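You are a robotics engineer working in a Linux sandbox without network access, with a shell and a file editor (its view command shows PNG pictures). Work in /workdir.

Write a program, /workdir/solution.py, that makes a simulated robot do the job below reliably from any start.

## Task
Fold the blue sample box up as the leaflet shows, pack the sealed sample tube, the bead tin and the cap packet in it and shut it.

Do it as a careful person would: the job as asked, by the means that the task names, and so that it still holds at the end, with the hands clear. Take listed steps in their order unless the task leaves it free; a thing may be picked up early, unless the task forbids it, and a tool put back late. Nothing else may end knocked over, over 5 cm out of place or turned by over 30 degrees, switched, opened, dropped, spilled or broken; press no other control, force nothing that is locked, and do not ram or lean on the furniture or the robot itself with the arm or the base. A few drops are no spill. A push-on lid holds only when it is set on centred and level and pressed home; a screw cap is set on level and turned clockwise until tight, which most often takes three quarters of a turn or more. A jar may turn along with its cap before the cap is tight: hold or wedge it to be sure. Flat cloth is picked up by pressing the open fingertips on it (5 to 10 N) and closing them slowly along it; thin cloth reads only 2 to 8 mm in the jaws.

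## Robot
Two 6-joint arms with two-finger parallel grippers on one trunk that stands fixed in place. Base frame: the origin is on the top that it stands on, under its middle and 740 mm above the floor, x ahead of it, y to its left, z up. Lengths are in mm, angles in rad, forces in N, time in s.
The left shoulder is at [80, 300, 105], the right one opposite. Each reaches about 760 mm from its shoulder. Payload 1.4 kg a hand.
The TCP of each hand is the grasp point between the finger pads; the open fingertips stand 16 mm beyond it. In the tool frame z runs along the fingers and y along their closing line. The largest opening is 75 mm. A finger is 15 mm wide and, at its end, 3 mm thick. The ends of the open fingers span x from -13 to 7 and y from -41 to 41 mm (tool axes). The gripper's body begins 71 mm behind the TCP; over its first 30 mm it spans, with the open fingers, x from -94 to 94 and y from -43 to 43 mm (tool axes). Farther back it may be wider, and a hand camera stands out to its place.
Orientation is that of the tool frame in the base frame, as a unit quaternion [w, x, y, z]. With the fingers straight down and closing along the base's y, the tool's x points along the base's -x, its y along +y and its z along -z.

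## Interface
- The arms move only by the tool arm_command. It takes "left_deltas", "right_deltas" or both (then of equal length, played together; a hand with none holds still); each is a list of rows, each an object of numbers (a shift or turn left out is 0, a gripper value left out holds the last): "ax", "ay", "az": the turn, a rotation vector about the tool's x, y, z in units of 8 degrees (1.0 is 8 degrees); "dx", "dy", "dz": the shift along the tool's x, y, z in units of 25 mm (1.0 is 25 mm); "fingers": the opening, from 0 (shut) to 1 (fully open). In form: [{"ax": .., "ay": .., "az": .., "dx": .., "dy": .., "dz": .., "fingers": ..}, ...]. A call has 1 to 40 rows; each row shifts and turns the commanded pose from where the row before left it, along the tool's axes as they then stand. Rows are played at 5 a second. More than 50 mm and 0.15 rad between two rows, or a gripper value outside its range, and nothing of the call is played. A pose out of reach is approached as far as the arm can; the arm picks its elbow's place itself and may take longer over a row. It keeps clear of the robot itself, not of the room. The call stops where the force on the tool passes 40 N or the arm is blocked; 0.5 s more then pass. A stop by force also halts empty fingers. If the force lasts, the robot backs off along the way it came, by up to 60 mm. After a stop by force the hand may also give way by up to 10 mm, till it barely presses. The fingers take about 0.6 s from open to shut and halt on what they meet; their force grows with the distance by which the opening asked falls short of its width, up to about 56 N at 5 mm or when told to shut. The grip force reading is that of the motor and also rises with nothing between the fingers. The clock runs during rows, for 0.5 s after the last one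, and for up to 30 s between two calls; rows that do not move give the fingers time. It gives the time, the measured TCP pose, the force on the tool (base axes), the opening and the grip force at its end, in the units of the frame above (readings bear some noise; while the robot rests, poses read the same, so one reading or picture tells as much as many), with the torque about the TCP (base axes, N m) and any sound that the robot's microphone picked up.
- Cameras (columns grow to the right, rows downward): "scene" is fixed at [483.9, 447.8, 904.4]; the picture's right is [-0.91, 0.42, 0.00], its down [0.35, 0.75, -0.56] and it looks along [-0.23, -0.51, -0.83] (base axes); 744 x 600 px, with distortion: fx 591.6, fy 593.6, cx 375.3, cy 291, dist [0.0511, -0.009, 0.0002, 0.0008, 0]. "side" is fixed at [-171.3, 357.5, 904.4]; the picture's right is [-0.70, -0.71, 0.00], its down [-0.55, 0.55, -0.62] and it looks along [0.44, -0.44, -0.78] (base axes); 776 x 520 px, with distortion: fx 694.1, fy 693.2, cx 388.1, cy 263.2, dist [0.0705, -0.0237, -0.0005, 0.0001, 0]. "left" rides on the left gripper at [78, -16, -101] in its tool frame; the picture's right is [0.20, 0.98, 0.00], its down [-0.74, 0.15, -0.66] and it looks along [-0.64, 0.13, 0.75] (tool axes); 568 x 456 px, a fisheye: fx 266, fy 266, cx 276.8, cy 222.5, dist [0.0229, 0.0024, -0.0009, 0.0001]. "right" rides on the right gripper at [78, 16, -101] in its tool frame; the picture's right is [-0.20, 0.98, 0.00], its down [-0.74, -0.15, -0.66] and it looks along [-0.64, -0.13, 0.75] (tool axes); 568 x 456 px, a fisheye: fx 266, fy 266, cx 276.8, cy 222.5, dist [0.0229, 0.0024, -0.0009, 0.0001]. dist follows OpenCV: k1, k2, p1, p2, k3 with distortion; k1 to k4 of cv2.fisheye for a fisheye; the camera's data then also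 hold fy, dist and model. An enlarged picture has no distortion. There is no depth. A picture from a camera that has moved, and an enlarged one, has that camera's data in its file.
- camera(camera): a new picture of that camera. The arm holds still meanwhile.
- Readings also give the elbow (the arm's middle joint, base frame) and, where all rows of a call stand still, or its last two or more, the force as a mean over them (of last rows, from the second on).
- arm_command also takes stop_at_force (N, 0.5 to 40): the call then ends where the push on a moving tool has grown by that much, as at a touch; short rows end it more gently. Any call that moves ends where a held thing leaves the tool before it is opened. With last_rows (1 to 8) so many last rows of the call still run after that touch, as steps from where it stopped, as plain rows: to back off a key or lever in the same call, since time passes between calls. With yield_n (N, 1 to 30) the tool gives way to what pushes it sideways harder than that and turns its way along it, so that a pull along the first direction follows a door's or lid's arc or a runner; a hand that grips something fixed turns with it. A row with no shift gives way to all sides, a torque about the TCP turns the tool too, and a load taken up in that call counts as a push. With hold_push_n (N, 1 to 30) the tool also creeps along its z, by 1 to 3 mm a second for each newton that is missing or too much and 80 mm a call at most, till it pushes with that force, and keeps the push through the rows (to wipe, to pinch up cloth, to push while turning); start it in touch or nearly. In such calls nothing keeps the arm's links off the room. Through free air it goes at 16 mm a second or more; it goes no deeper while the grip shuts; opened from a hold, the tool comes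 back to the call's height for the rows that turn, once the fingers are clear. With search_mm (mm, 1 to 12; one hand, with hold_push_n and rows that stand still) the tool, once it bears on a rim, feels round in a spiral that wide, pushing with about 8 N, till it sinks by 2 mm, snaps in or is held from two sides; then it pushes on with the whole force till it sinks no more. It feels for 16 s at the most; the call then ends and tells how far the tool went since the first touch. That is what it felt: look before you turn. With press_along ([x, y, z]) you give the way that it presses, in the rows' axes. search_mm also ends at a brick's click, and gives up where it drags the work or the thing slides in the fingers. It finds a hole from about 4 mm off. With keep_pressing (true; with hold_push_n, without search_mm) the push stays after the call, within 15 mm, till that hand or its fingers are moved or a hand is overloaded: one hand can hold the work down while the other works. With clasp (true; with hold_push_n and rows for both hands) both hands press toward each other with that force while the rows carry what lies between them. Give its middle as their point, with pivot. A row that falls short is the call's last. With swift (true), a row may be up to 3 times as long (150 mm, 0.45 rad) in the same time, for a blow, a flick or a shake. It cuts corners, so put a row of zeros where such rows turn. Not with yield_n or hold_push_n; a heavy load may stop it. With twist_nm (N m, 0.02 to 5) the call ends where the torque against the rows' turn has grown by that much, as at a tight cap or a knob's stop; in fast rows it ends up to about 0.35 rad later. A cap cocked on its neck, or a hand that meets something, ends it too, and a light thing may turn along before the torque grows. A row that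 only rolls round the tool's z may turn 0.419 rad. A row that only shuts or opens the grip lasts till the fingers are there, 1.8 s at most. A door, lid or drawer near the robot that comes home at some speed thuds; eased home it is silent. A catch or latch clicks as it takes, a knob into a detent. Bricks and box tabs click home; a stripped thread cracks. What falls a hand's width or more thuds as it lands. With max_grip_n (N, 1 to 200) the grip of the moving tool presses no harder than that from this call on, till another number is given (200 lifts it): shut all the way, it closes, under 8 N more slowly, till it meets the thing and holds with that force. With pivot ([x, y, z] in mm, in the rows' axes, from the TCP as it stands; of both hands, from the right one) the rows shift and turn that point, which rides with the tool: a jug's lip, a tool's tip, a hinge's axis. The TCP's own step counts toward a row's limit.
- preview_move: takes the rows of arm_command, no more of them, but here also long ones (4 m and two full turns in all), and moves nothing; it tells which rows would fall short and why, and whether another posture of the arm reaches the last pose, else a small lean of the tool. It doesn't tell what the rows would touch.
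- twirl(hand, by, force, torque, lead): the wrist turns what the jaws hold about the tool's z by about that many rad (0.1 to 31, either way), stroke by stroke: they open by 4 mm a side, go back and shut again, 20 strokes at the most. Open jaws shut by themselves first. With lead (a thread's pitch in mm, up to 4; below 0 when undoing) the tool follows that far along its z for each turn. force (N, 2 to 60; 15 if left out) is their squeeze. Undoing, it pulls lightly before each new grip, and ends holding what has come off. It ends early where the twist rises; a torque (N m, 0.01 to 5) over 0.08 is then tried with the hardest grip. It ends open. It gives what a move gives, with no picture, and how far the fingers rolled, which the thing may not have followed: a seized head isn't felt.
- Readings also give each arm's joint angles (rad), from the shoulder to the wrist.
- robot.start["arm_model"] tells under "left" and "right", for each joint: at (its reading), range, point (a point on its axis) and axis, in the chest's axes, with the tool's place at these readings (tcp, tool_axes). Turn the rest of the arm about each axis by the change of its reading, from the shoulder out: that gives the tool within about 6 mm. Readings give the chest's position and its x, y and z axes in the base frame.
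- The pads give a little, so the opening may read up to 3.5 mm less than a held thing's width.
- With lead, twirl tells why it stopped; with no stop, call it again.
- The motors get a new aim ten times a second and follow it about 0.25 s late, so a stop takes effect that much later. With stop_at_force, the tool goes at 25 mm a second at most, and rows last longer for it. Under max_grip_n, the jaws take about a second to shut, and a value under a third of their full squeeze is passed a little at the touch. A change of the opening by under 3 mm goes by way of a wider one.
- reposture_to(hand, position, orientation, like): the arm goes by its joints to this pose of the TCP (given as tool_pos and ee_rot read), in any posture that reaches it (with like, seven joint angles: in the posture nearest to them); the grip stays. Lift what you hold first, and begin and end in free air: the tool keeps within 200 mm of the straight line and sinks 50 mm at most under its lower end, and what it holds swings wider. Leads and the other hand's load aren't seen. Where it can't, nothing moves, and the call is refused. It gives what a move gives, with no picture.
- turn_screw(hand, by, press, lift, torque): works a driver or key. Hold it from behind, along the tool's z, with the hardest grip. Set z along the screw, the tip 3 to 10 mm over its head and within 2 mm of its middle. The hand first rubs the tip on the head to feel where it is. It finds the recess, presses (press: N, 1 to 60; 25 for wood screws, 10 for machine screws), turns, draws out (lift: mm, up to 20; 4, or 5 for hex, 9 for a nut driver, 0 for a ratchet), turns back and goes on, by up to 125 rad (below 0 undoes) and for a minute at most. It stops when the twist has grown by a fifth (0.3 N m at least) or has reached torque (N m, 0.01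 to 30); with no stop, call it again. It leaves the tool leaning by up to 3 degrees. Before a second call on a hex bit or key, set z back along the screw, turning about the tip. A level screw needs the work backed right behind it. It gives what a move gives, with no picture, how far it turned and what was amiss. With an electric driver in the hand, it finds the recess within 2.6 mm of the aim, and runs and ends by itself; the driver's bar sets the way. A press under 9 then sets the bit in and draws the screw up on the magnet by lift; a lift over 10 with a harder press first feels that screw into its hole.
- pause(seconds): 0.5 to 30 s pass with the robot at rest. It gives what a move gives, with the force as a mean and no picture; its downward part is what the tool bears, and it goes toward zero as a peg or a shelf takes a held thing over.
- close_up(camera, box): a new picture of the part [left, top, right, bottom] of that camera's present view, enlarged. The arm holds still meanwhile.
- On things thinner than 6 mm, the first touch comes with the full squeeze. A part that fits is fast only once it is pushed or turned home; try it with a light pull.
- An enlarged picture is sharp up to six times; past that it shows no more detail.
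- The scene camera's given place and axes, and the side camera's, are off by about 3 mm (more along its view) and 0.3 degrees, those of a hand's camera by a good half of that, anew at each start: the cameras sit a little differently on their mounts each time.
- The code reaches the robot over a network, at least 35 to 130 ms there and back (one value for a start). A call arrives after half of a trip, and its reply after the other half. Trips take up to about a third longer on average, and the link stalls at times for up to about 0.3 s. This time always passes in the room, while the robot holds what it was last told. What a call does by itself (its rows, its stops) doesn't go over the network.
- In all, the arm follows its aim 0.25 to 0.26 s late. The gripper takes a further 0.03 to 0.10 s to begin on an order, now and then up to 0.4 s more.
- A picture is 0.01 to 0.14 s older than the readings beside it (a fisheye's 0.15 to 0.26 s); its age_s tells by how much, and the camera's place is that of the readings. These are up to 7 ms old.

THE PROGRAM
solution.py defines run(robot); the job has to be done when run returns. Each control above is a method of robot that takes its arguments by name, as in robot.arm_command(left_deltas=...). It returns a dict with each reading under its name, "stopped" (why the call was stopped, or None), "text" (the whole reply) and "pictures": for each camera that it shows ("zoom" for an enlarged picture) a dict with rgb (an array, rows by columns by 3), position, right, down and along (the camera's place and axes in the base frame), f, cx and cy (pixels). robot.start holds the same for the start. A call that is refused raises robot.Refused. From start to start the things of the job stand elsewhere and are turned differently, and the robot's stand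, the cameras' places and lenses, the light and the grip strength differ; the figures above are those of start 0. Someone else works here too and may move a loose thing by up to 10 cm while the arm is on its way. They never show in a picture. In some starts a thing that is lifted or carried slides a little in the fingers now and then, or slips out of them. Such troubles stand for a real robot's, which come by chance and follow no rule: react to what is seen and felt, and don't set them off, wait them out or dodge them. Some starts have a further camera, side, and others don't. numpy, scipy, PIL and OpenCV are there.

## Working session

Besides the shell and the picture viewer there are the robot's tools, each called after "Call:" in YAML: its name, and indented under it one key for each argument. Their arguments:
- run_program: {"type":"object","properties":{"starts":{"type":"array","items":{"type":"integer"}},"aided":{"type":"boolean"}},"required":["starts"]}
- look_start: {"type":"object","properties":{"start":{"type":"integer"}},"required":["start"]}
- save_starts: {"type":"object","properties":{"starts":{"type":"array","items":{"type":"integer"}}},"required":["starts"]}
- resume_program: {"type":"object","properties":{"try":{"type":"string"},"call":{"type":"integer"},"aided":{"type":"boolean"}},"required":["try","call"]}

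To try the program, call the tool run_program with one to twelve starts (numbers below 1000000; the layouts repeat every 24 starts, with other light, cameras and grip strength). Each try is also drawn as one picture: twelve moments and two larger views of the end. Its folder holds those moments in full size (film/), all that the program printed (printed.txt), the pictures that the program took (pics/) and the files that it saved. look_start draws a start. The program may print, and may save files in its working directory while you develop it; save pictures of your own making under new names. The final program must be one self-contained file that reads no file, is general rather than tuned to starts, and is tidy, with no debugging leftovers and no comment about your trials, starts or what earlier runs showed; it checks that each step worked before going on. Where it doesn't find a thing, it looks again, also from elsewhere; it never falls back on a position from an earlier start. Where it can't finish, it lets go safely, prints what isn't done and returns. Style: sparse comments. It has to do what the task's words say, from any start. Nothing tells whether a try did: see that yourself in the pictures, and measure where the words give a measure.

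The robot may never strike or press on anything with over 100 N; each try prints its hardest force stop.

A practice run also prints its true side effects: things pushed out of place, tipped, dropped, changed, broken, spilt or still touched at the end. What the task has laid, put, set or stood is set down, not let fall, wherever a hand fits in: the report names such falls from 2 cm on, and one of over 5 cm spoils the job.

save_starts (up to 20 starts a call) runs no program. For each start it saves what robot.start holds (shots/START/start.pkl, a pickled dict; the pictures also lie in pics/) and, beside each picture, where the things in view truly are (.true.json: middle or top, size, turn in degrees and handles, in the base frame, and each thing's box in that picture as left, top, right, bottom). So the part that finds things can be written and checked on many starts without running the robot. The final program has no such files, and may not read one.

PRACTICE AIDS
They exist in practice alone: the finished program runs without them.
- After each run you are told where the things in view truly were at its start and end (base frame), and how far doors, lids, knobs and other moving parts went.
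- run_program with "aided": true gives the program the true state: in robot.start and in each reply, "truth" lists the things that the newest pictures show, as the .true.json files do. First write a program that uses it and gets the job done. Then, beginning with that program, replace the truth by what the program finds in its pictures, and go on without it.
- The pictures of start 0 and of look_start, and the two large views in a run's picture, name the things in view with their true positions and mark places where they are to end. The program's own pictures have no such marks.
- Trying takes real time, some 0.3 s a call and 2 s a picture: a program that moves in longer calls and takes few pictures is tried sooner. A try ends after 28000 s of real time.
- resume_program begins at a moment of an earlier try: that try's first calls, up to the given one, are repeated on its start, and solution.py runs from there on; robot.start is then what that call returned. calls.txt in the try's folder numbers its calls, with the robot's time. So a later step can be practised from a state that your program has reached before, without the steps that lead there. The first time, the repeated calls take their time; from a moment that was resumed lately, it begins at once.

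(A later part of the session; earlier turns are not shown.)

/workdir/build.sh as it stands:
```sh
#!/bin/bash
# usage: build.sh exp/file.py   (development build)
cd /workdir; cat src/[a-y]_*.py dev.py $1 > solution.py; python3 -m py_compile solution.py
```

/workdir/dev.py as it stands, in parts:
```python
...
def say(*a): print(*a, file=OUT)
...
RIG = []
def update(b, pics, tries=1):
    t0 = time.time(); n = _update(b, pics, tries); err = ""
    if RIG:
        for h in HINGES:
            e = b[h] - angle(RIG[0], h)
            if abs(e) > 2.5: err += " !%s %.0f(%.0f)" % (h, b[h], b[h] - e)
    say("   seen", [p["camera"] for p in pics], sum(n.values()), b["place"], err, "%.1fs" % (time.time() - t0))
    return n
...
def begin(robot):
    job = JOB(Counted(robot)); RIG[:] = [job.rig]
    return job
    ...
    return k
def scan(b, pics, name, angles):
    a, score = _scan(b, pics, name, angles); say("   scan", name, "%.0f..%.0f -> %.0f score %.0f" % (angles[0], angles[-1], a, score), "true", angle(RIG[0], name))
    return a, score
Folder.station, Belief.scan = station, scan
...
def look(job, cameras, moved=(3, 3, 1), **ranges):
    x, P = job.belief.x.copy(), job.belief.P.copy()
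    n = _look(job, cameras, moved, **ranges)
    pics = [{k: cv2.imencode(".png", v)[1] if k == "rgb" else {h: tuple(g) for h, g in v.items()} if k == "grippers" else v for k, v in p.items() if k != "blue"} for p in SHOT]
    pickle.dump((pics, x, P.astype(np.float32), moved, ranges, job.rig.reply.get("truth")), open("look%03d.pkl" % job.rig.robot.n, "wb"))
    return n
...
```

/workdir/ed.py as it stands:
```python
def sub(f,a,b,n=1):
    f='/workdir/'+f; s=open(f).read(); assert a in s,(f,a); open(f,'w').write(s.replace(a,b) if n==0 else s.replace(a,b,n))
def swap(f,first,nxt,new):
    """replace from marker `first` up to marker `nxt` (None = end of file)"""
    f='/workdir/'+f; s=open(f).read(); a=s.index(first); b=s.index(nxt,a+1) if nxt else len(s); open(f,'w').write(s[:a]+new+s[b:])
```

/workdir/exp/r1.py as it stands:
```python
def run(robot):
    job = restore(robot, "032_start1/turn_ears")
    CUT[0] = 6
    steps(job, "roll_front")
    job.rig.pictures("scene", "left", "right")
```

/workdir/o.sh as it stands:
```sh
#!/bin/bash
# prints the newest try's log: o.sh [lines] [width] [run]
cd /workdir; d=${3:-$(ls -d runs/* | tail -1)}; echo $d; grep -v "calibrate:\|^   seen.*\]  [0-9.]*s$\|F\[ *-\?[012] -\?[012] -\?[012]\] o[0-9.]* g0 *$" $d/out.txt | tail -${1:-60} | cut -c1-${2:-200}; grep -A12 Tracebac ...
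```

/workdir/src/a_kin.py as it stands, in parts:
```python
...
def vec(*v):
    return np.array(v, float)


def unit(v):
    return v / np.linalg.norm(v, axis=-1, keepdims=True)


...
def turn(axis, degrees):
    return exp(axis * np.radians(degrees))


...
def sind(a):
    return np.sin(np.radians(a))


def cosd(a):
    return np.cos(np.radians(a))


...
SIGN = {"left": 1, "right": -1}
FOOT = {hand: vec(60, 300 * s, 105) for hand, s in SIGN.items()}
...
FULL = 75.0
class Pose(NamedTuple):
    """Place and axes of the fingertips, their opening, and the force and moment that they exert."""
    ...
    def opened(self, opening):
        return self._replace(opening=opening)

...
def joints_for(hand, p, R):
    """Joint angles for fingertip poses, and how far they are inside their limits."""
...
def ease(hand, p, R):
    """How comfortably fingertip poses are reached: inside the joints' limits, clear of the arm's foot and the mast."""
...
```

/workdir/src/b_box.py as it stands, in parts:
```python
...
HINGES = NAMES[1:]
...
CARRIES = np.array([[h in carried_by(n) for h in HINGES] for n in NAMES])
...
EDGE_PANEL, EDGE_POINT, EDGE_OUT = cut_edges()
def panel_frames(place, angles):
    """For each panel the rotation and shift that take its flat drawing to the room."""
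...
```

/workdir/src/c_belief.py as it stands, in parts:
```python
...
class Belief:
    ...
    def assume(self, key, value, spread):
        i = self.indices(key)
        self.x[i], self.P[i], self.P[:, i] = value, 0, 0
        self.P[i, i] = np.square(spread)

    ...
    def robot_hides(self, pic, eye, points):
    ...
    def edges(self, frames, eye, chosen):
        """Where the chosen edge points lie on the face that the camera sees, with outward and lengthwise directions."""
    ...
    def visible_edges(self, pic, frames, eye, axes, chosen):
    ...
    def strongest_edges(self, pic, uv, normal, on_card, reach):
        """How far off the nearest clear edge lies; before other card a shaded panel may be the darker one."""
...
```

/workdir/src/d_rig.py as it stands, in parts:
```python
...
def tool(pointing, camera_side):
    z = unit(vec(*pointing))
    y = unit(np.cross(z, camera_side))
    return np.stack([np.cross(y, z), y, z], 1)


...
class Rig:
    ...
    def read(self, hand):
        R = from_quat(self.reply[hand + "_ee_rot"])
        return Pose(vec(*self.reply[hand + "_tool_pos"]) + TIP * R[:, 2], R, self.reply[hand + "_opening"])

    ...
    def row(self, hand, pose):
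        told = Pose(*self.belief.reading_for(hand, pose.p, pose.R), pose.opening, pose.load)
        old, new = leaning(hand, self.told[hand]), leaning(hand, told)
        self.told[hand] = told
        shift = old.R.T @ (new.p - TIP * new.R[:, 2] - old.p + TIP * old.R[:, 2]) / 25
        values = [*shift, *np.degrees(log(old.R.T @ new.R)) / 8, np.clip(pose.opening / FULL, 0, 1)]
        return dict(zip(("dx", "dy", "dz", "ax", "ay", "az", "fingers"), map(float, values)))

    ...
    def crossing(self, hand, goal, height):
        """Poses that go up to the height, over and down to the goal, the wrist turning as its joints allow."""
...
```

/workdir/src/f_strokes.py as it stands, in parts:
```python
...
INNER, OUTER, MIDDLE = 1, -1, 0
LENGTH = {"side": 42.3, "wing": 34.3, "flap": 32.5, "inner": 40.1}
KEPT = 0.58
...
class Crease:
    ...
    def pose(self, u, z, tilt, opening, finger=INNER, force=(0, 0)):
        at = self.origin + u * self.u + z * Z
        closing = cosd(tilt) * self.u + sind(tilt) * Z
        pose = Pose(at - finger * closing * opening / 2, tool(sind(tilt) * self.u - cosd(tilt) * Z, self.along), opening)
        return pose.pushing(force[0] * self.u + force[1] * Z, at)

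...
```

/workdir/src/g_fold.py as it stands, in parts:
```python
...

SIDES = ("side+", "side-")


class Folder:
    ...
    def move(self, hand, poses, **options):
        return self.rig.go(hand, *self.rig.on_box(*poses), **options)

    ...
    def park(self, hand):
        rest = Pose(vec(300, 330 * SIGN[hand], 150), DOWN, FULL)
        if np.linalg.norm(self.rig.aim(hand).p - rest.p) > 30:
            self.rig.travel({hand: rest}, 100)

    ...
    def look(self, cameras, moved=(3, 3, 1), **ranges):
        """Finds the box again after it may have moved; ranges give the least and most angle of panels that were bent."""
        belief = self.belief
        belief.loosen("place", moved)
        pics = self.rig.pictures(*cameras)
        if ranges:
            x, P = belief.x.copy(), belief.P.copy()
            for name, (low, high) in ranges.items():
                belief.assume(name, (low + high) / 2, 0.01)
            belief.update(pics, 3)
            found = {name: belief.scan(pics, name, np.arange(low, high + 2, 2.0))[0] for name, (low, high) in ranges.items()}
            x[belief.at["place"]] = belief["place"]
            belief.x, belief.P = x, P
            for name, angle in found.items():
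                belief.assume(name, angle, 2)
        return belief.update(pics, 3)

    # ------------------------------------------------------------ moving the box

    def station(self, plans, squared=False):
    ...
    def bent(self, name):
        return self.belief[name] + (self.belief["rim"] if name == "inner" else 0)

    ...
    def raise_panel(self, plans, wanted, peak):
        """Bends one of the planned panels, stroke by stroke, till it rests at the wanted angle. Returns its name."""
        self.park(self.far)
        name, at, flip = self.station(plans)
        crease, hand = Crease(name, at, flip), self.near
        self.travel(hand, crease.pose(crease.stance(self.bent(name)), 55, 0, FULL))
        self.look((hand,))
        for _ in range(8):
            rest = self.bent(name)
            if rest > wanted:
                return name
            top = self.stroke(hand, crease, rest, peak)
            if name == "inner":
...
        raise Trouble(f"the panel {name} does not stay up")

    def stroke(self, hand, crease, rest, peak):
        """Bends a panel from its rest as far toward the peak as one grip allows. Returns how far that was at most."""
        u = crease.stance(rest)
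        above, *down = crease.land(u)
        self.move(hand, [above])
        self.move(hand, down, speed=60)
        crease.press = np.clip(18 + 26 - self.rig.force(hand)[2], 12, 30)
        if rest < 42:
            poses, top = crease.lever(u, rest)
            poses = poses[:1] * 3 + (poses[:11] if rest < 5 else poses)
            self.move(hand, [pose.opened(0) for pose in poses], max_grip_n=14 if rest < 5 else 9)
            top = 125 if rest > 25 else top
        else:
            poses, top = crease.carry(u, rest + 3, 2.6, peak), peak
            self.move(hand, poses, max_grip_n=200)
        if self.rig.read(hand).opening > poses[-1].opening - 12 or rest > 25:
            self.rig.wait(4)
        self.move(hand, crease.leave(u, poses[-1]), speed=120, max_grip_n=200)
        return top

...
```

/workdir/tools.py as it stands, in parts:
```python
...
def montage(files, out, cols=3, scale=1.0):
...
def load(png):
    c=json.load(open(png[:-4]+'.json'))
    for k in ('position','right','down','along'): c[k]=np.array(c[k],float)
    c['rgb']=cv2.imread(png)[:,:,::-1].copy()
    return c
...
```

```bash
cd /workdir && ./o.sh 100 200
```

```text
runs/034_start1
===== roll_front
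317.3 #157 park:922 |r [ 1.4 -525.1 149.1] d[ 0.1 0.5 -0.9] r[ 0.1 -0.1 0.1] F[-1 0 0] o74.9 g0 side+=68  
station ('inner', -12, 1) [293.1 195.5   0.6] margin 0.38 crowd 5
   seen ['left'] [333 242] [292.6 194.    0.6]  !hind+ 106(94) 0.1s
325.7 #161 stroke:1099 |l [ -10.8 -126.9 -1.5] d[ 1.2 0.6 -2.9] r[-0.2 0.5 0.1] F[ 2 2 26] o74.6 g0  
328.1 #162 stroke:1104 |l [ -11.5 -122.7 -0.7] d[ 0.5 0.8 -4.2] r[0.5 0.1 0.4] F[ 2 -5 22] o68.9 g14 box 297 193 1 z2 t0 rim=3 inner=3  
330.4 #163 stroke:1104 |l [ -12.6 -120.1 4.9] d[-0.5 2. -4.5] r[0.8 0.6 0.2] F[ 1 -2 24] o67.6 g14 inner=11 rim=12  
331.4 #164 stroke:1104 |l [ -13.6 -119.7 6.6] d[-1.6 1.6 -4.7] r[0.5 0.6 0.2] F[ 2 -1 28] o66.8 g11 inner=14 rim=15  
336.1 #165 wait  
338.1 #166 stroke:1111 |l [ -11.4 -126.2 55.4] d[0.6 1.3 0.4] r[ 0.1 -0.3 -0.2] F[-1 2 0] o74.9 g0 rim=0 inner=-0  
   seen ['left', 'scene'] [606 341] [292.7 193.7   0.5]  !rim 7(0) !inner 20(-0) !hind+ 106(94) 0.4s
   scan inner -6..46 -> -6 score 77 true -0.5
   seen ['left', 'scene'] [573 419] [292.7 193.6   0.5]  !rim 7(0) !inner -8(-0) !hind+ 106(94) 0.1s
341.3 #170 stroke:1099 |l [ -11. -127.5 -2.3] d[ 1. -0.1 -3.7] r[-0. 0.4 -0.2] F[ 1 3 22] o74.6 g0  
343.7 #171 stroke:1104 |l [ -11.6 -122.9 -2.1] d[ 0.4 0.6 -5.6] r[0.5 0.4 0.2] F[ 1 -3 26] o67.9 g14 box 297 192 1 z2 t0 rim=3 inner=2  
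346.1 #172 stroke:1104 |l [ -13.3 -120.4 2.5] d[-1.3 1.8 -6.9] r[0.3 0.8 0.3] F[ 2 -2 27] o66.6 g14 inner=11 rim=11  
347.2 #173 stroke:1104 |l [ -13.8 -119.6 4.5] d[-1.8 1.7 -6.8] r[0.7 0.7 0.1] F[ 1 -3 27] o66.0 g11 inner=14 rim=14  
351.8 #174 wait  
354.0 #175 stroke:1111 |l [ -11.8 -126.7 55.5] d[0.2 0.8 0.5] r[0.2 0. 0.1] F[-1 1 0] o74.9 g0 box 297 201 0 z2 t0 inner=-1 rim=1  
   seen ['left', 'scene'] [600 337] [292.8 201.1   0.4]  !rim 6(1) !inner 15(-1) !hind+ 106(94) 0.3s
   scan inner -14..46 -> -8 score 79 true -0.8
   seen ['left', 'scene'] [565 414] [292.8 201.    0.4]  !rim 7(1) !inner -8(-1) !hind+ 106(94) 0.1s
357.3 #179 stroke:1099 |l [ -11.8 -127.7 -2. ] d[ 0.2 -0.3 -3.4] r[-0.2 0.4 -0.1] F[ 1 4 22] o74.6 g0  
359.2 #180 stroke:1104 |l [ -12.3 -123.1 -1.7] d[-0.3 0.4 -5.2] r[0.4 0.5 0.2] F[ 2 -4 28] o68.1 g10 box 297 199 0 z2 t0 rim=3 inner=2  
361.0 #181 stroke:1104 |l [ -13.9 -121. 3.3] d[-1.9 1.2 -6.1] r[0.8 0.8 0.2] F[ 2 -3 28] o66.8 g11 inner=11 rim=11  
362.5 #182 stroke:1104 |l [ -14.7 -119.8 5. ] d[-2.7 1.5 -6.3] r[0.3 1.1 0.2] F[ 2 -2 28] o65.8 g14 inner=14 rim=14  
367.1 #183 wait  
369.4 #184 stroke:1111 |l [ -12.2 -126.3 55.1] d[-0.2 1.2 0.1] r[ 0. 0.2 -0.2] F[-1 1 0] o74.9 g0 box 297 206 1 z2 t0 inner=-0 rim=1  
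   seen ['left', 'scene'] [610 346] [293.  206.1   0.5]  !rim 6(1) !inner 15(-0) !hind+ 105(94) 0.2s
   scan inner -14..46 -> -8 score 79 true -0.4
   seen ['left', 'scene'] [561 409] [293.  206.1   0.5]  !rim 7(1) !inner -8(-0) !hind+ 105(94) 0.1s
372.4 #188 stroke:1099 |l [ -11.8 -127.5 -1.6] d[ 0.2 -0. -3. ] r[-0.3 0.4 0. ] F[ 1 2 22] o74.6 g0  
374.2 #189 stroke:1104 |l [ -12.7 -123.2 -1.3] d[-0.7 0.3 -4.8] r[0.1 0.3 0.3] F[ 2 -4 27] o68.4 g13 box 297 204 1 z2 t0 rim=3 inner=2  
376.6 #190 stroke:1104 |l [ -14.1 -121. 4.2] d[-2.1 1.2 -5.3] r[0.3 0.6 0.3] F[ 2 -2 28] o67.1 g13 inner=11 rim=11  
377.6 #191 stroke:1104 |l [ -14.8 -119.9 5.4] d[-2.7 1.4 -5.9] r[0.3 0.8 0.2] F[ 2 -3 28] o66.6 g10 inner=14 rim=14  
382.2 #192 wait  
384.2 #193 stroke:1111 |l [ -11.3 -125.9 55.7] d[0.7 1.5 0.7] r[ 0. -0. 0.1] F[0 1 0] o74.6 g0 box 297 204 0 z2 t0 rim=0 inner=-0  
   seen ['left', 'scene'] [620 355] [292.9 204.4   0.5]  !rim 6(0) !inner 15(-0) !hind+ 105(94) 0.2s
   scan inner -14..46 -> -8 score 80 true -0.4
   seen ['left', 'scene'] [591 436] [292.9 204.5   0.5]  !rim 7(0) !inner -8(-0) !hind+ 105(94) 0.1s
387.3 #197 stroke:1099 |l [ -10.8 -127.7 -1.6] d[ 1.2 -0.2 -3. ] r[-0.3 0.3 -0.2] F[ 1 0 24] o74.1 g0  
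389.1 #198 stroke:1104 |l [ -11.6 -122.6 -1.1] d[ 0.4 0.9 -4.6] r[ 0.6 -0. 0.1] F[ 2 -3 25] o67.6 g14 box 297 203 1 z2 t0 rim=2 inner=2  
391.5 #199 stroke:1104 |l [ -12.9 -120.7 4.4] d[-0.9 1.5 -5.1] r[0.7 0.6 0.2] F[ 0 -2 26] o66.3 g14 inner=10 rim=11  
392.5 #200 stroke:1104 |l [ -13.5 -119.4 5.9] d[-1.5 1.9 -5.4] r[0.6 0.5 0.2] F[ 2 -3 27] o65.5 g10 inner=13 rim=14  
397.1 #201 wait  
399.2 #202 stroke:1111 |l [ -12.3 -126. 55.5] d[-0.3 1.5 0.5] r[-0. -0.3 0.1] F[-2 1 -1] o74.6 g0 box 297 204 0 z2 t0 rim=0 inner=-0  
   seen ['left', 'scene'] [611 347] [292.6 204.    0.4]  !rim 6(0) !inner 15(-0) !hind+ 104(94) 0.2s
   scan inner -14..46 -> -6 score 80 true -0.4
   seen ['left', 'scene'] [581 423] [292.6 204.    0.4]  !rim 6(0) !inner -7(-0) !hind+ 105(94) 0.1s
402.3 #206 stroke:1099 |l [ -11.7 -126.8 -2.2] d[ 0.3 0.7 -3.6] r[-0.2 0.2 -0.1] F[ 3 5 24] o74.1 g0  
404.1 #207 stroke:1104 |l [ -11.8 -122.8 -1.8] d[ 0.2 0.7 -5.2] r[0.6 0.3 0.2] F[ 2 -5 24] o68.1 g13 box 297 202 1 z2 t0 rim=3 inner=2  
406.4 #208 stroke:1104 |l [ -13.6 -121. 4. ] d[-1.6 1.2 -5.5] r[0.5 0.6 0.2] F[ 1 -2 28] o67.1 g14 inner=11 rim=11  
407.4 #209 stroke:1104 |l [ -13.7 -119.7 5.9] d[-1.7 1.6 -5.4] r[0.6 0.5 0.2] F[ 2 -2 27] o66.3 g11 inner=14 rim=14  
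412.1 #210 wait box 296 202 1 z2 t0  
414.1 #211 stroke:1111 |l [ -12.6 -125.9 55.9] d[-0.6 1.6 0.9] r[-0. -0.2 0. ] F[-1 0 -1] o74.9 g0 box 296 202 0 z2 t0 rim=0 inner=-0  
   seen ['left', 'scene'] [614 351] [292.4 202.8   0.4]  !rim 6(0) !inner 16(-0) !hind+ 104(94) 0.2s
   scan inner -13..47 -> -7 score 80 true -0.4
   seen ['left', 'scene'] [587 432] [292.4 202.9   0.4]  !rim 7(0) !inner -8(-0) !hind+ 104(94) 0.1s
417.1 #215 stroke:1099 |l [ -11.4 -126.8 -1.9] d[ 0.6 0.6 -3.3] r[-0.1 0.5 -0.1] F[ 1 5 23] o74.6 g0  
419.0 #216 stroke:1104 |l [ -12.2 -122.5 -1.6] d[-0.2 0.9 -5.1] r[0.5 0.2 0.2] F[ 3 -3 25] o69.4 g9 box 296 201 1 z2 t0 rim=3 inner=2  
420.8 #217 stroke:1104 |l [ -13.5 -120.4 4.1] d[-1.5 1.8 -5.4] r[0.7 0.6 0.3] F[ 2 -3 28] o68.1 g9 inner=11 rim=11  
422.3 #218 stroke:1104 |l [ -13.8 -119.2 5.8] d[-1.8 2.1 -5.5] r[0.7 0.8 0.2] F[ 2 -3 29] o67.1 g12 inner=14 rim=14  
426.9 #219 wait  
429.0 #220 stroke:1111 |l [ -12.2 -125.4 55.4] d[-0.2 2. 0.4] r[-0.1 0.1 0.1] F[-1 0 -1] o74.9 g0 rim=0 inner=-0  
   seen ['left', 'scene'] [619 363] [292.3 201.5   0.5]  !rim 6(0) !inner 15(-0) !hind+ 104(94) 0.2s
   scan inner -14..46 -> -6 score 80 true -0.4
   seen ['left', 'scene'] [590 434] [292.3 201.5   0.5]  !rim 6(0) !inner -7(-0) !hind+ 104(94) 0.1s
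432.0 #224 stroke:1099 |l [ -11.5 -126.8 -2.1] d[ 0.5 0.6 -3.5] r[-0.2 0.5 0.1] F[ 2 2 23] o74.6 g0  
433.8 #225 stroke:1104 |l [ -12.1 -122.8 -1.6] d[-0.1 0.7 -5.1] r[0.2 0.1 0.5] F[ 1 -4 26] o68.9 g13 box 296 199 1 z2 t0 rim=3 inner=2  
436.2 #226 stroke:1104 |l [ -13.3 -120.6 4. ] d[-1.3 1.6 -5.4] r[0.5 0.9 0.4] F[ 1 -3 28] o67.6 g13 inner=11 rim=11  
437.3 #227 stroke:1104 |l [ -14.1 -119.4 4.7] d[-2.1 1.9 -6.6] r[0.6 0.7 0.4] F[ 1 -2 26] o67.1 g9 inner=14 rim=14  
441.9 #228 wait  
443.9 #229 stroke:1111 |l [ -12.3 -126. 55.2] d[-0.3 1.5 0.2] r[ 0.1 -0. 0.1] F[2 0 1] o74.9 g0 rim=0 inner=-0  
   seen ['left', 'scene'] [615 360] [292.3 199.9   0.5]  !rim 6(0) !inner 16(-0) !hind+ 103(94) 0.3s
   scan inner -13..45 -> -7 score 79 true -0.3
   seen ['left', 'scene'] [587 429] [292.3 200.    0.5]  !rim 7(0) !inner -8(-0) !hind+ 103(94) 0.1s
  File "solution.py", line 1261, in steps
    say("=====", name); getattr(job, name)(); save(job, name)
                        ~~~~~~~~~~~~~~~~~~^^
  File "solution.py", line 1160, in roll_front
    self.raise_panel(self.stances("inner", (-12, 0, 12)), 18, 60)
15:58:52
```

```bash
cd /workdir && python3 - <<'E'
from ed import *
swap('src/c_belief.py',"    def scan(",None,'''    def scan(self, pics, hinges, angles):
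        """The angle, out of those given, at which the hinges make the card's edges fit the pictures best."""
        columns = [HINGES.index(name) for name in hinges]
        carried = np.flatnonzero(CARRIES[EDGE_PANEL][:, columns].any(1))
        folds, scores = self["folds"].copy(), np.zeros(len(angles))
        for pic, eye, axes in map(self.view, pics):
            for k, angle in enumerate(angles):
                folds[columns] = angle
                frames = panel_frames(self["place"], folds)
                free = carried[~self.robot_hides(pic, eye, self.edges(frames, eye, carried)[0])]
                chosen, _, *found = self.visible_edges(pic, frames, eye, axes, free)
                if len(chosen):
                    miss, good = self.strongest_edges(pic, *found, 3.5)
                    scores[k] += (good * (1 - (miss / 4.5) ** 2) - 0.3).sum()
        return angles[scores.argmax()], scores.max()
''')
swap('src/g_fold.py',"        if ranges:\n","        return belief.update(pics, 3)",'''        if ranges:
            groups = {("rim", name) if name == "inner" else (name,): span for name, span in ranges.items()}
            x, P = belief.x.copy(), belief.P.copy()
            for hinges, span in groups.items():
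                for name in hinges:
                    belief.assume(name, np.mean(span), 0.01)
            belief.update(pics, 3)
            found = {hinges: belief.scan(pics, hinges, np.arange(low, high + 2, 2.0))[0] for hinges, (low, high) in groups.items()}
            x[belief.at["place"]] = belief["place"]
            belief.x, belief.P = x, P
            for hinges, angle in found.items():
                for name in hinges:
                    belief.assume(name, angle, 2)
''')
sub('src/g_fold.py','''            if name == "inner":
                self.belief.assume("rim", rest / 2 + (top - rest) / 8, 1)
            self.look((hand, "scene"), (4, 4, 1.5), **{name: (self.belief[name] - 6, max(rest, top * 0.62) + 8)})
''','''            now = self.belief[name]
            self.look((hand, "scene"), (4, 4, 1.5), **{name: (now - 6, max(now, top * (0.2 if name == "inner" else 0.62)) + 8)})
''')
sub('src/g_fold.py','''            poses = poses[:1] * 3 + (poses[:11] if rest < 5 else poses)
            self.move(hand, [pose.opened(0) for pose in poses], max_grip_n=14 if rest < 5 else 9)
''','''            self.move(hand, [pose.opened(0) for pose in poses[:1] * 3 + poses], max_grip_n=12 if rest < 5 else 9)
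''')
sub('src/g_fold.py','(-12, 0, 12)), 18, 60)','(-12, 0, 12)), 11, 60)')
sub('src/f_strokes.py','"inner": 40.1}','"inner": 40.5}')
sub('dev.py','angle(RIG[0], name))\n    return a, score','angle(RIG[0], name[-1]))\n    return a, score')
sub('src/g_fold.py',"        for _ in range(8):\n            rest = self.bent(name)","        for _ in range(TRIES):\n            rest = self.bent(name)")
sub('src/g_fold.py','SIDES = ("side+", "side-")\n','SIDES = ("side+", "side-")\nTRIES = 8\n')
E
sed -i 's/^def run(robot):/TRIES = 3\ndef run(robot):/' exp/r1.py; ./build.sh exp/r1.py
```

```text
(no output)
```

Call:
resume_program:
  try: "032_start1"
  call: 155
  aided: true

```text
start 1: the program crashed; ended at 366 s after 27 calls; force stops 0; side effects: sample box left side is still touched; picture: runs/035_start1/film.png
truly, at the start (base frame, mm): blue sample box middle [244.0, 209.0, 2.0], turned 14.0 degrees; sealed sample tube middle [257.0, -151.0, 21.0], turned -170.0 degrees; blue sample box inside top [244.0, 210.0, 3.0], turned 14.0 degrees; bead tin middle [281.0, -49.0, 18.0], turned -170.0 degrees; cap packet middle [199.0, -65.0, 18.0], turned -166.0 degrees; blue sample box right back ear middle [322.0, 322.0, 2.0], turned to 0.0 degrees (shut 90.0, open 0.0); blue sample box right side middle [344.0, 234.0, 2.0], turned to 0.0 degrees (shut 90.0, open 0.0); blue sample box right lid wing middle [290.0, 405.0, 2.0], turned to 0.0 degrees (shut 90.0, open 0.0); blue sample box right front ear middle [367.0, 144.0, 2.0], turned to -0.0 degrees (shut 90.0, open 0.0); blue sample box back wall middle [222.0, 297.0, 2.0], turned to -0.0 degrees (shut 90.0, open 0.0); blue sample box lid middle [201.0, 380.0, 2.0], turned to 0.0 degrees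 (shut 90.0, open 0.0); blue sample box front wall middle [267.0, 121.0, 2.0], turned to -0.0 degrees (shut 90.0, open 0.0); blue sample box wall top middle [273.0, 97.0, 2.0], turned to -0.0 degrees (shut 90.0, open 0.0); box leaflet middle [577.0, 93.0, 133.0], turned -88.0 degrees; sample board middle [248.0, -101.0, 7.0], turned -170.0 degrees; blue sample box inner wall middle [279.0, 73.0, 2.0], turned to 0.0 degrees (shut 90.0, open 0.0)
truly, at the end (base frame, mm): blue sample box middle [279.0, 205.0, 2.0], turned -2.0 degrees; sealed sample tube middle [257.0, -151.0, 21.0], turned -170.0 degrees; blue sample box inside top [279.0, 207.0, 3.0], turned -2.0 degrees; bead tin middle [281.0, -49.0, 18.0], turned -170.0 degrees; cap packet middle [199.0, -65.0, 18.0], turned -166.0 degrees; blue sample box left side middle [190.0, 208.0, 22.0], turned to 70.9 degrees (shut 90.0, open 0.0); blue sample box left back ear middle [216.0, 275.0, 30.0], turned to 85.0 degrees (shut 90.0, open 0.0); blue sample box left front ear middle [213.0, 145.0, 31.0], turned to 96.4 degrees (shut 90.0, open 0.0); blue sample box back wall middle [282.0, 296.0, 2.0], turned to -0.4 degrees (shut 90.0, open 0.0); blue sample box front wall middle [275.0, 114.0, 2.0], turned to 0.1 degrees (shut 90.0, open 0.0); blue sample box left lid wing middle [193.0, 388.0, 2.0], turned to 0.1 degrees (shut 90.0, open 0.0); blue sample box right back ear middle [343.0, 266.0, 28.0], turned to 93.7 degrees (shut 90.0, open 0.0); blue sample box wall top middle [274.0, 90.0, 3.0], turned to 20.3 degrees (shut 90.0, open 0.0); blue sample box right front ear middle [336.0, 141.0, 28.0], turned to 98.7 degrees (shut 90.0, open 0.0); blue sample box lid middle [286.0, 381.0, 2.0], turned to 0.2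 degrees (shut 90.0, open 0.0); blue sample box right side middle [364.0, 201.0, 23.0], turned to 78.7 degrees (shut 90.0, open 0.0)
truly, parts that move: blue sample box right back ear turns from 90 (shut) to 0 (open) degrees: 0 at the start, 0 to 94.4 on the way, 93.7 at the end; blue sample box right side turns from 90 (shut) to 0 (open) degrees: 0 at the start, 0 to 91.7 on the way, 78.7 at the end; blue sample box right lid wing turns from 90 (shut) to 0 (open) degrees: 0 at the start, 0 to 0.1 on the way, 0.1 at the end; blue sample box right front ear turns from 90 (shut) to 0 (open) degrees: -0 at the start, -0 to 118.2 on the way, 98.7 at the end; blue sample box back wall turns from 90 (shut) to 0 (open) degrees: -0 at the start, -0.4 to -0 on the way, -0.4 at the end; blue sample box lid turns from 90 (shut) to 0 (open) degrees: 0 at the start, 0 to 0.2 on the way, 0.2 at the end; blue sample box front wall turns from 90 (shut) to 0 (open) degrees: -0 at the start, -0.1 to 0.1 on the way, 0.1 at the end; blue sample box wall top turns from 90 (shut) to 0 (open) degrees: -0 at the start, -0 to 42.1 on the way, 20.3 at the end
Traceback (most recent call last):
  File "solution.py", line 1289, in run
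    steps(job, "roll_front")
    ~~~~~^^^^^^^^^^^^^^^^^^^
  File "solution.py", line 1264, in steps
    say("=====", name); getattr(job, name)(); save(job, name)
                        ~~~~~~~~~~~~~~~~~~^^
  File "solution.py", line 1170, in roll_front
    flip, tilt = self.station(plans, squared=True)
                 ~~~~~~~~~~~~^^^^^^^^^^^^^^^^^^^^^
  File "solution.py", line 1267, in station
    t0 = time.time(); k = _station(job, plans, squared)
                          ~~~~~~~~^^^^^^^^^^^^^^^^^^^^^
  File "solution.py", line 1008, in station
    (self.drag if flat else self.carry)(places[chosen[best]])
    ~~~~~~~~~~~~~~~~~~~~~~~~~~~~~~~~~~~^^^^^^^^^^^^^^^^^^^^^^
  File "solution.py", line 1063, in carry
    self.rig.go(hand, *held, held[-1], held[-1], loose, loose, loose.shifted(-45 * loose.R[:, 2]), speed=120)
    ~~~~~~~~~~~^^^^^^^^^^^^^^^^^^^^^^^^^^^^^^^^^^^^^^^^^^^^^^^^^^^^^^^^^^^^^^^^^^^^^^^^^^^^^^^^^^^^^^^^^^^^^^
  File "solution.py", line 672, in go
    return self.play({hand: self.path(hand, goals, speed)}, **options)
           ~~~~~~~~~^^^^^^^^^^^^^^^^^^^^^^^^^^^^^^^^^^^^^^^^^^^^^^^^^^
  File "solution.py", line 1221, in play
    try: ok = _play(rig, {h: p[first:first + k] or p[-1:] for h, p in paths.items()}, **o)
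              ~~~~~^^^^^^^^^^^^^^^^^^^^^^^^^^^^^^^^^^^^^^^^^^^^^^^^^^^^^^^^^^^^^^^^^^^^^^^
  File "solution.py", line 662, in play
    raise Trouble("a pose was out of reach")
<run_path>.Trouble: a pose was out of reach
```

```bash
cd /workdir && ./o.sh 100 200
```

```text
runs/035_start1
===== roll_front
317.3 #157 park:924 |r [ 1.5 -525.2 149.2] d[ 0.2 0.4 -0.8] r[ 0.3 -0.3 -0.1] F[0 0 1] o74.9 g0 side+=68  
station ('inner', -12, 1) [293.1 195.5   0.6] margin 0.38 crowd 5
   seen ['left'] [330 240] [292.6 194.4   0.7]  !hind+ 106(94) 0.1s
325.7 #161 stroke:1103 |l [ -10.5 -127.2 -1.4] d[ 1.5 0.6 -2.8] r[-0.2 0.3 -0.2] F[ 2 2 25] o74.6 g0  
328.1 #162 stroke:1107 |l [ -11.2 -122.8 -1.1] d[ 0.8 1.1 -4.6] r[0.6 0.1 0.2] F[ 2 -4 24] o69.2 g14 box 297 193 1 z2 t0 rim=3 inner=3  
329.9 #163 stroke:1107 |l [ -12.4 -120.3 4.7] d[-0.4 2.2 -4.8] r[0.6 0.4 0.2] F[ 1 -2 28] o67.9 g8 inner=11 rim=12  
332.3 #164 stroke:1107 |l [ -14.6 -119. 7.8] d[-2.6 0.3 -7. ] r[0.1 1.1 0.6] F[-4 -3 24] o56.4 g5 box 298 197 0 z2 t0 inner=13 rim=22 fore+=104 side+=74  
334.1 #165 stroke:1107 |l [ -14.1 -110.1 6.7] d[ -2.1 4.5 -12.1] r[ 1.1 0.2 -0.7] F[ 2 -5 16] o24.7 g0 box 299 199 0 z2 t0 rim=6 inner=-0 fore+=118 side+=80  
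336.8 #166 stroke:1114 |l [ -11.6 -125.8 55.9] d[0.4 2.1 0.9] r[-0. -0.3 -0.2] F[0 1 0] o74.9 g0 box 302 205 -2 z2 t0 fore+=102  
   seen ['left', 'scene'] [624 397] [298.1 205.1  -2.4]  !inner 7(0) !side+ 69(79) !hind+ 106(94) 0.4s
   scan ('rim', 'inner') -6..20 -> 4 score 76 true -0.0
   seen ['left', 'scene'] [551 407] [298.2 205.1  -2.4]  !rim 3(6) !inner 3(0) !side+ 69(79) !hind+ 106(94) 0.1s
339.9 #170 stroke:1103 |l [ -11.9 -127.5 -1.9] d[ 0.1 0.3 -3.3] r[-0.2 0.4 0.2] F[ 2 2 24] o74.6 g0  
341.8 #171 stroke:1107 |l [ -12.8 -122.9 -1.3] d[-0.7 0.7 -4.8] r[0.2 0.2 0.5] F[ 2 -4 27] o68.4 g7 box 302 203 -2 z2 t0 rim=9 inner=2  
343.7 #172 stroke:1107 |l [ -14.7 -121.1 4.5] d[-2.7 0.8 -4.8] r[0.3 0.8 0.3] F[ 2 -1 29] o66.8 g10 inner=10 rim=19  
345.5 #173 stroke:1107 |l [ -15.6 -116.8 8.1] d[-3.6 1.7 -6.2] r[0.5 1.2 0.4] F[ 0 -3 27] o63.7 g6 inner=16 rim=29 fore+=105  
347.4 #174 stroke:1107 |l [ -18.5 -111.9 11. ] d[-6.5 1.9 -6.9] r[0.6 1.9 0.6] F[-2 -4 24] o58.0 g6 box 305 206 -4 z2 t0 rim=42 fore+=116 side+=92  
352.0 #175 wait  
354.6 #176 stroke:1114 |l [ -11.8 -126.3 56. ] d[0.2 1.5 1. ] r[ 0.1 -0.1 -0.1] F[ 0 1 -1] o74.9 g0 box 313 219 -7 z2 t0 inner=4 rim=20 fore+=99 side+=79  
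   seen ['left', 'scene'] [600 332] [309.5 219.1  -7.2]  !rim 9(20) !inner 9(4) !side+ 69(79) !fore+ 103(99) !hind+ 106(94) 0.5s
   scan ('rim', 'inner') -3..21 -> 13 score 60 true 4.5
   seen ['left', 'scene'] [493 368] [309.3 219.   -7.2]  !rim 13(20) !inner 13(4) !side+ 69(79) !fore+ 103(99) !hind+ 106(94) 0.1s
   seen ['left'] [280 170] [310.  218.5  -7.3]  !rim 14(20) !side+ 69(79) !fore+ 103(99) !hind+ 106(94) 0.2s
363.4 #181 carry:1059 |l [-88.6 26.5 23.1] d[-0.2 1.5 1.2] r[0.4 0. 0.3] F[0 1 0] o2.1 g50 box 314 219 -7 z2 t0  
366.1 #182 carry:1063 |l [-123.1 -0.6 23.4] d[0. 0. 0.] r[0. 0. 0.] F[ 1 1 -1] o2.1 g50 box 279 205 -2 z2 t0  ["left hand out of reach, approached as far as the arm can: row 10 (row 10: the arm would 
  File "solution.py", line 1264, in steps
    say("=====", name); getattr(job, name)(); save(job, name)
                        ~~~~~~~~~~~~~~~~~~^^
  File "solution.py", line 1170, in roll_front
    flip, tilt = self.station(plans, squared=True)
16:02:45
```

```bash
cd /workdir && tail -1 runs/035_start1/out.txt; tail -3 runs/035_start1/calls.txt; python3 -c "
from tools import *
import glob
f=sorted(glob.glob('runs/035_start1/film/*.png')); print(f)
montage(f[-4:],'tmp/m.png',2,0.8)"
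```

```text
366.1 #182 carry:1063 |l [-123.1 -0.6 23.4] d[0. 0. 0.] r[0. 0. 0.] F[ 1 1 -1] o2.1 g50 box 279 205 -2 z2 t0  ["left hand out of reach, approached as far as the arm can: row 10 (row 10: the arm would meet the robot's body; short by 6.0 mm and 0.017 rad)"]
180 360.6 s camera
181 363.4 s arm_command
182 366.1 s arm_command
['runs/035_start1/film/00_308s.png', 'runs/035_start1/film/01_308s.png', 'runs/035_start1/film/02_326s.png', 'runs/035_start1/film/03_326s.png', 'runs/035_start1/film/04_326s.png', 'runs/035_start1/film/05_344s.png', 'runs/035_start1/film/06_344s.png', 'runs/035_start1/film/07_363s.png', 'runs/035_start1/film/08_363s.png', 'runs/035_start1/film/09_363s.png', 'runs/035_start1/film/10_366s.png', 'runs/035_start1/film/11_366s.png']
```

View /workdir/tmp/m.png

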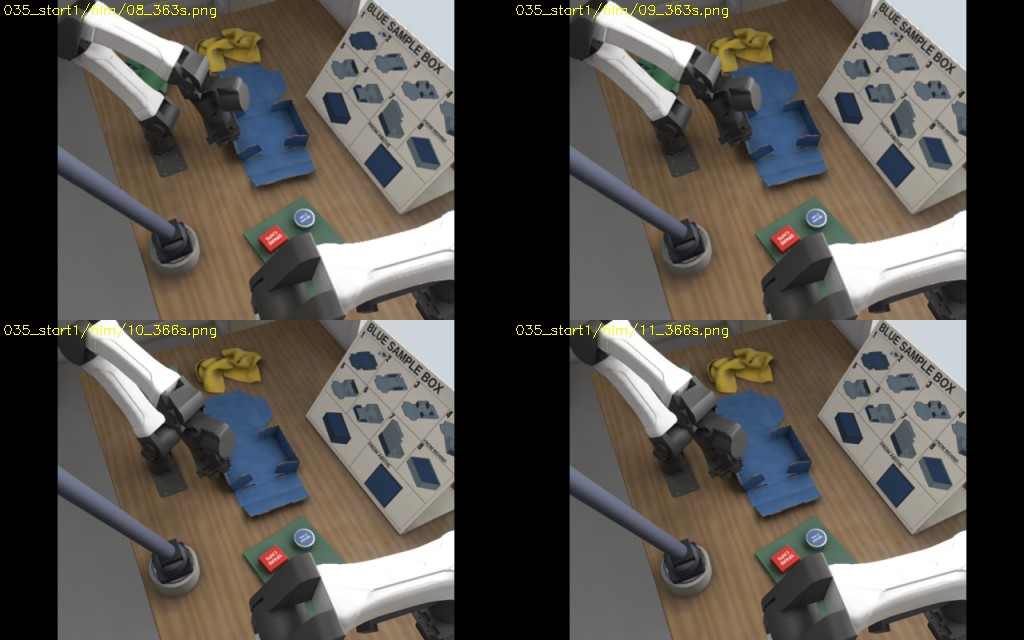

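```bash
cd /workdir && cat > exp/p1.py <<'E'
def run(robot):
    job = begin(robot); rig = job.rig; rnd = np.random.default_rng(1); out = []
    for hand in SIGN:
        job.park(hand)
    t0 = time.time()
    for n in range(260):
        hand = "left" if n % 2 else "right"; s = SIGN[hand]
        az = rnd.uniform(-75, 45) * s; d = vec(cosd(az), sind(az), 0)
        R = turn(np.cross(d, Z), rnd.uniform(-25, 45)) @ turn(d, rnd.uniform(-40, 40)) @ turn(Z, rnd.uniform(-110, 110)) @ tool(-Z, -d)
        z = rnd.choice([5, 25, 60, 110])
        goals = [Pose(FOOT[hand] * (1, 1, 0) + r * d + z * Z, R, FULL) for r in np.arange(290, 20, -10)]
        if joints_for(hand, goals[0].p, R)[1] < 0.03: continue
        keep = rig.told[hand]
        poses = rig.crossing(hand, goals[0], 100)[::2][-11:] + goals
        rows = [rig.row(hand, p) for p in poses]; rig.told[hand] = keep
        try: text = robot.preview_move(**{hand + "_deltas": rows})["text"]
        except robot.Refused as e: text = "REFUSED " + str(e)
        out.append((hand, [(p.p, p.R) for p in poses], len(poses) - len(goals), text))
        if n < 4: say(text[:600])
    pickle.dump(out, open("prev.pkl", "wb")); say(len(out), time.time() - t0)
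E
./build.sh exp/p1.py
```

```text
(no output)
```

Call:
run_program:
  starts: [1]

```text
start 1: the program ran to its end; ended at 36 s after 239 calls; force stops 0; side effects: none; picture: runs/036_start1/film.png
truly, at the start (base frame, mm): blue sample box middle [244.0, 209.0, 2.0], turned 14.0 degrees; sealed sample tube middle [257.0, -151.0, 21.0], turned -170.0 degrees; blue sample box inside top [244.0, 210.0, 3.0], turned 14.0 degrees; bead tin middle [281.0, -49.0, 18.0], turned -170.0 degrees; cap packet middle [199.0, -65.0, 18.0], turned -166.0 degrees; blue sample box right back ear middle [322.0, 322.0, 2.0], turned to 0.0 degrees (shut 90.0, open 0.0); blue sample box right side middle [344.0, 234.0, 2.0], turned to 0.0 degrees (shut 90.0, open 0.0); blue sample box right lid wing middle [290.0, 405.0, 2.0], turned to 0.0 degrees (shut 90.0, open 0.0); blue sample box right front ear middle [367.0, 144.0, 2.0], turned to -0.0 degrees (shut 90.0, open 0.0); blue sample box back wall middle [222.0, 297.0, 2.0], turned to -0.0 degrees (shut 90.0, open 0.0); blue sample box lid middle [201.0, 380.0, 2.0], turned to 0.0 degrees (shut 90.0, open 0.0); blue sample box front wall middle [267.0, 121.0, 2.0], turned to -0.0 degrees (shut 90.0, open 0.0); blue sample box wall top middle [273.0, 97.0, 2.0], turned to -0.0 degrees (shut 90.0, open 0.0); box leaflet middle [577.0, 93.0, 133.0], turned -88.0 degrees; sample board middle [248.0, -101.0, 7.0], turned -170.0 degrees; blue sample box inner wall middle [279.0, 73.0, 2.0], turned to 0.0 degrees (shut 90.0, open 0.0)
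truly, at the end (base frame, mm): blue sample box middle [244.0, 209.0, 2.0], turned 14.0 degrees; sealed sample tube middle [257.0, -151.0, 21.0], turned -170.0 degrees; blue sample box inside top [244.0, 210.0, 3.0], turned 14.0 degrees; bead tin middle [281.0, -49.0, 18.0], turned -170.0 degrees; cap packet middle [199.0, -65.0, 18.0], turned -166.0 degrees; blue sample box right back ear middle [322.0, 322.0, 2.0], turned to 0.0 degrees (shut 90.0, open 0.0); blue sample box right lid wing middle [290.0, 405.0, 2.0], turned to 0.0 degrees (shut 90.0, open 0.0); blue sample box back wall middle [222.0, 297.0, 2.0], turned to -0.0 degrees (shut 90.0, open 0.0); blue sample box right side middle [344.0, 234.0, 2.0], turned to 0.0 degrees (shut 90.0, open 0.0); blue sample box lid middle [201.0, 380.0, 2.0], turned to 0.0 degrees (shut 90.0, open 0.0); blue sample box lid flap middle [181.0, 458.0, 2.0], turned to 0.0 degrees (shut 90.0, open 0.0); blue sample box left back ear middle [122.0, 271.0, 2.0], turned to 0.0 degrees (shut 90.0, open 0.0); blue sample box left lid wing middle [110.0, 359.0, 2.0], turned to 0.0 degrees (shut 90.0, open 0.0); blue sample box right front ear middle [367.0, 144.0, 2.0], turned to -0.0 degrees (shut 90.0, open 0.0); blue sample box front wall middle [267.0, 121.0, 2.0], turned to -0.0 degrees (shut 90.0, open 0.0); blue sample box left side middle [144.0, 183.0, 2.0], turned to 0.0 degrees (shut 90.0, open 0.0)
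truly, parts that move: blue sample box right back ear turns from 90 (shut) to 0 (open) degrees: 0 at the start, 0 to 0 on the way, 0 at the end; blue sample box right side turns from 90 (shut) to 0 (open) degrees: 0 at the start, 0 to 0 on the way, 0 at the end; blue sample box right lid wing turns from 90 (shut) to 0 (open) degrees: 0 at the start, 0 to 0 on the way, 0 at the end; blue sample box right front ear turns from 90 (shut) to 0 (open) degrees: -0 at the start, -0 to -0 on the way, -0 at the end; blue sample box back wall turns from 90 (shut) to 0 (open) degrees: -0 at the start, -0 to -0 on the way, -0 at the end; blue sample box lid turns from 90 (shut) to 0 (open) degrees: 0 at the start, 0 to 0 on the way, 0 at the end; blue sample box front wall turns from 90 (shut) to 0 (open) degrees: -0 at the start, -0 to -0 on the way, -0 at the end; blue sample box wall top turns from 90 (shut) to 0 (open) degrees: -0 at the start, -0 to -0 on the way, -0 at the end
```

```bash
cd /workdir && ./o.sh 20 600
```

```text
runs/036_start1
right hand would fall short: row 19, 20, 21, 22, 23, 24, 25, 26, 27, 28, 29, 30, 31, 32, 33 (row 19: the arm would meet the robot's body; short by 7.0 mm and 0.0 rad; no clear posture reaches the last pose from here)
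left hand would fall short: row 14, 15, 16, 17, 18, 19, 20, 21, 22, 23, 24, 25, 26, 27, 28, 29, 30, 31, 32 (row 14: the arm would meet the robot's body; short by 6.0 mm and 0.0 rad; no clear posture reaches the last pose from here)
right hand would fall short: row 22, 23, 24, 25, 26, 27, 28, 29, 30, 31, 32, 33, 34 (row 22: the arm would meet the robot's body; short by 8.0 mm and 0.0 rad; no clear posture reaches the last pose from here)
left hand would fall short: row 24, 25, 26, 27, 28, 29, 30, 31 (row 24: joint 4 at its end (1 is at the shoulder); short by 12.0 mm and 0.0 rad; no clear posture reaches the last pose from here)
237 148.03991627693176
16:19:09
```

```bash
cd /workdir && cat > tmp/lib.py <<'E'
import glob
exec("".join(open(f).read() for f in sorted(glob.glob('/workdir/src/[a-y]_*.py'))))
import pickle, re, json, time
np.set_printoptions(precision=2, suppress=True, linewidth=200)
E
cat > tmp/fitbody.py <<'E'
exec(open('/workdir/tmp/lib.py').read())
from collections import Counter
D=pickle.load(open('/workdir/runs/036_start1/prev.pkl','rb'))
C=Counter(); data=[]
for hand,poses,k,text in D:
    m=re.search(r'\(row (\d+): ([^;]*);(?: short by ([\d.]+))?',text)
    if not m: C[text[:40]]+=1; continue
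    i=int(m[1])-1; C[m[2]+(' early' if i<=k else '')]+=1
    if i>k and 'body' in m[2] or 'itself' in m[2]:
        p,R=poses[i]; p0=poses[i-1][0]; p=p+unit(p0-p)*float(m[3]); data.append((hand,p,R))
print(C)
e=np.array([ease(h,p,R) for h,p,R in data]); print(np.percentile(e,[0,10,50,90,100]))
rng=np.random.default_rng(0)
from scipy.optimize import least_squares
def model(v):
    out=[]
    for h,p,R in data:
        pts=v[3:].reshape(-1,4); at=p+pts[:,:3]@R.T
        d=np.sqrt(np.hypot(at[:,0]-FOOT[h][0]-v[0],at[:,1]-FOOT[h][1])**2+np.maximum(at[:,2]-v[1],0)**2)-pts[:,3]
        out.append(d.min())
    return np.array(out)
v0=np.r_[0,140,0, 0,0,0,70, 85,0,-117,90, -94,40,-90,70, -94,-40,-90,70, -44,0,-200,100, -44,0,-260,100]
r=least_squares(lambda v:np.r_[model(v),0.05*(v-v0)],v0,loss='soft_l1',f_scale=4)
print(r.x[:3]); print(r.x[3:].reshape(-1,4)); print(np.percentile(model(r.x),[0,5,25,50,75,95,100]))
res=model(r.x)
for k in np.argsort(-res)[:8]:
    h,p,R=data[k]; print(h,p,R[:,2],R[:,0],joints_for(h,p,R)[0],round(res[k]))
E
python3 tmp/fitbody.py
```

```text
Counter({"the arm would meet the robot's body": 212, 'joint 4 at its end (1 is at the shoulder)': 10, 'joint 4 at its end (1 is at the shoulder) early': 8, 'joint 6 at its end (1 is at the shoulder)': 5, "the arm would meet the robot's body early": 2})
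[-0.68 -0.19  0.01  0.24  0.32]
[ 0.14 96.61 -0.  ]
[[ -32.64    0.96  -64.04  133.93]
 [  78.17   -0.11 -106.81   91.27]
 [ -77.62   46.87 -110.3    82.28]
 [-149.17 -167.87  -88.62  127.29]
 [  15.76  -19.77 -192.91   86.15]
 [ -43.13    2.46 -258.42  103.05]]
[-37.42 -23.87  -5.49   0.13   5.7   20.49  47.63]
left [176.39  63.04   5.  ] [ 0.59 -0.42 -0.69] [ 0.17  0.9  -0.4 ] [-1.56 -0.23  2.68  0.15 -0.63  0.22] 48
right [ 120.95 -175.07   25.  ] [-0.63  0.15 -0.76] [ 0.21 -0.91 -0.36] [ 0.69  0.03  2.29  1.29 -0.55 -1.37] 38
right [ 120.62 -170.48   60.  ] [ 0.28 -0.19 -0.94] [ 0.45 -0.84  0.3 ] [ 1.62 -0.17  2.28  1.24  0.28 -0.43] 37
right [ 168.76 -223.45  110.  ] [-0.2   0.64 -0.74] [-0.97 -0.03  0.24] [-0.21 -0.16  2.23  1.49 -0.63 -0.29] 32
right [ 103.2  -145.94   25.  ] [-0.25  0.26 -0.93] [ 0.63 -0.68 -0.36] [ 1.15 -0.5   2.52  0.98 -0.34 -1.14] 30
right [ 137.97 -169.52   25.  ] [ 0.21 -0.08 -0.97] [ 0.76 -0.62  0.22] [ 1.53 -0.29  2.47  1.04  0.21 -0.92] 26
right [ 195.76 -400.65  110.  ] [ 0.12 -0.7  -0.71] [-0.96 -0.27  0.1 ] [ 0.24 -0.41  2.37  1.24  0.79 -0.04] 26
left [134.43 161.76  25.  ] [ 0.41  0.12 -0.91] [0.42 0.86 0.3 ] [-1.66 -0.12  2.42  1.02 -0.41  0.38] 25
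```

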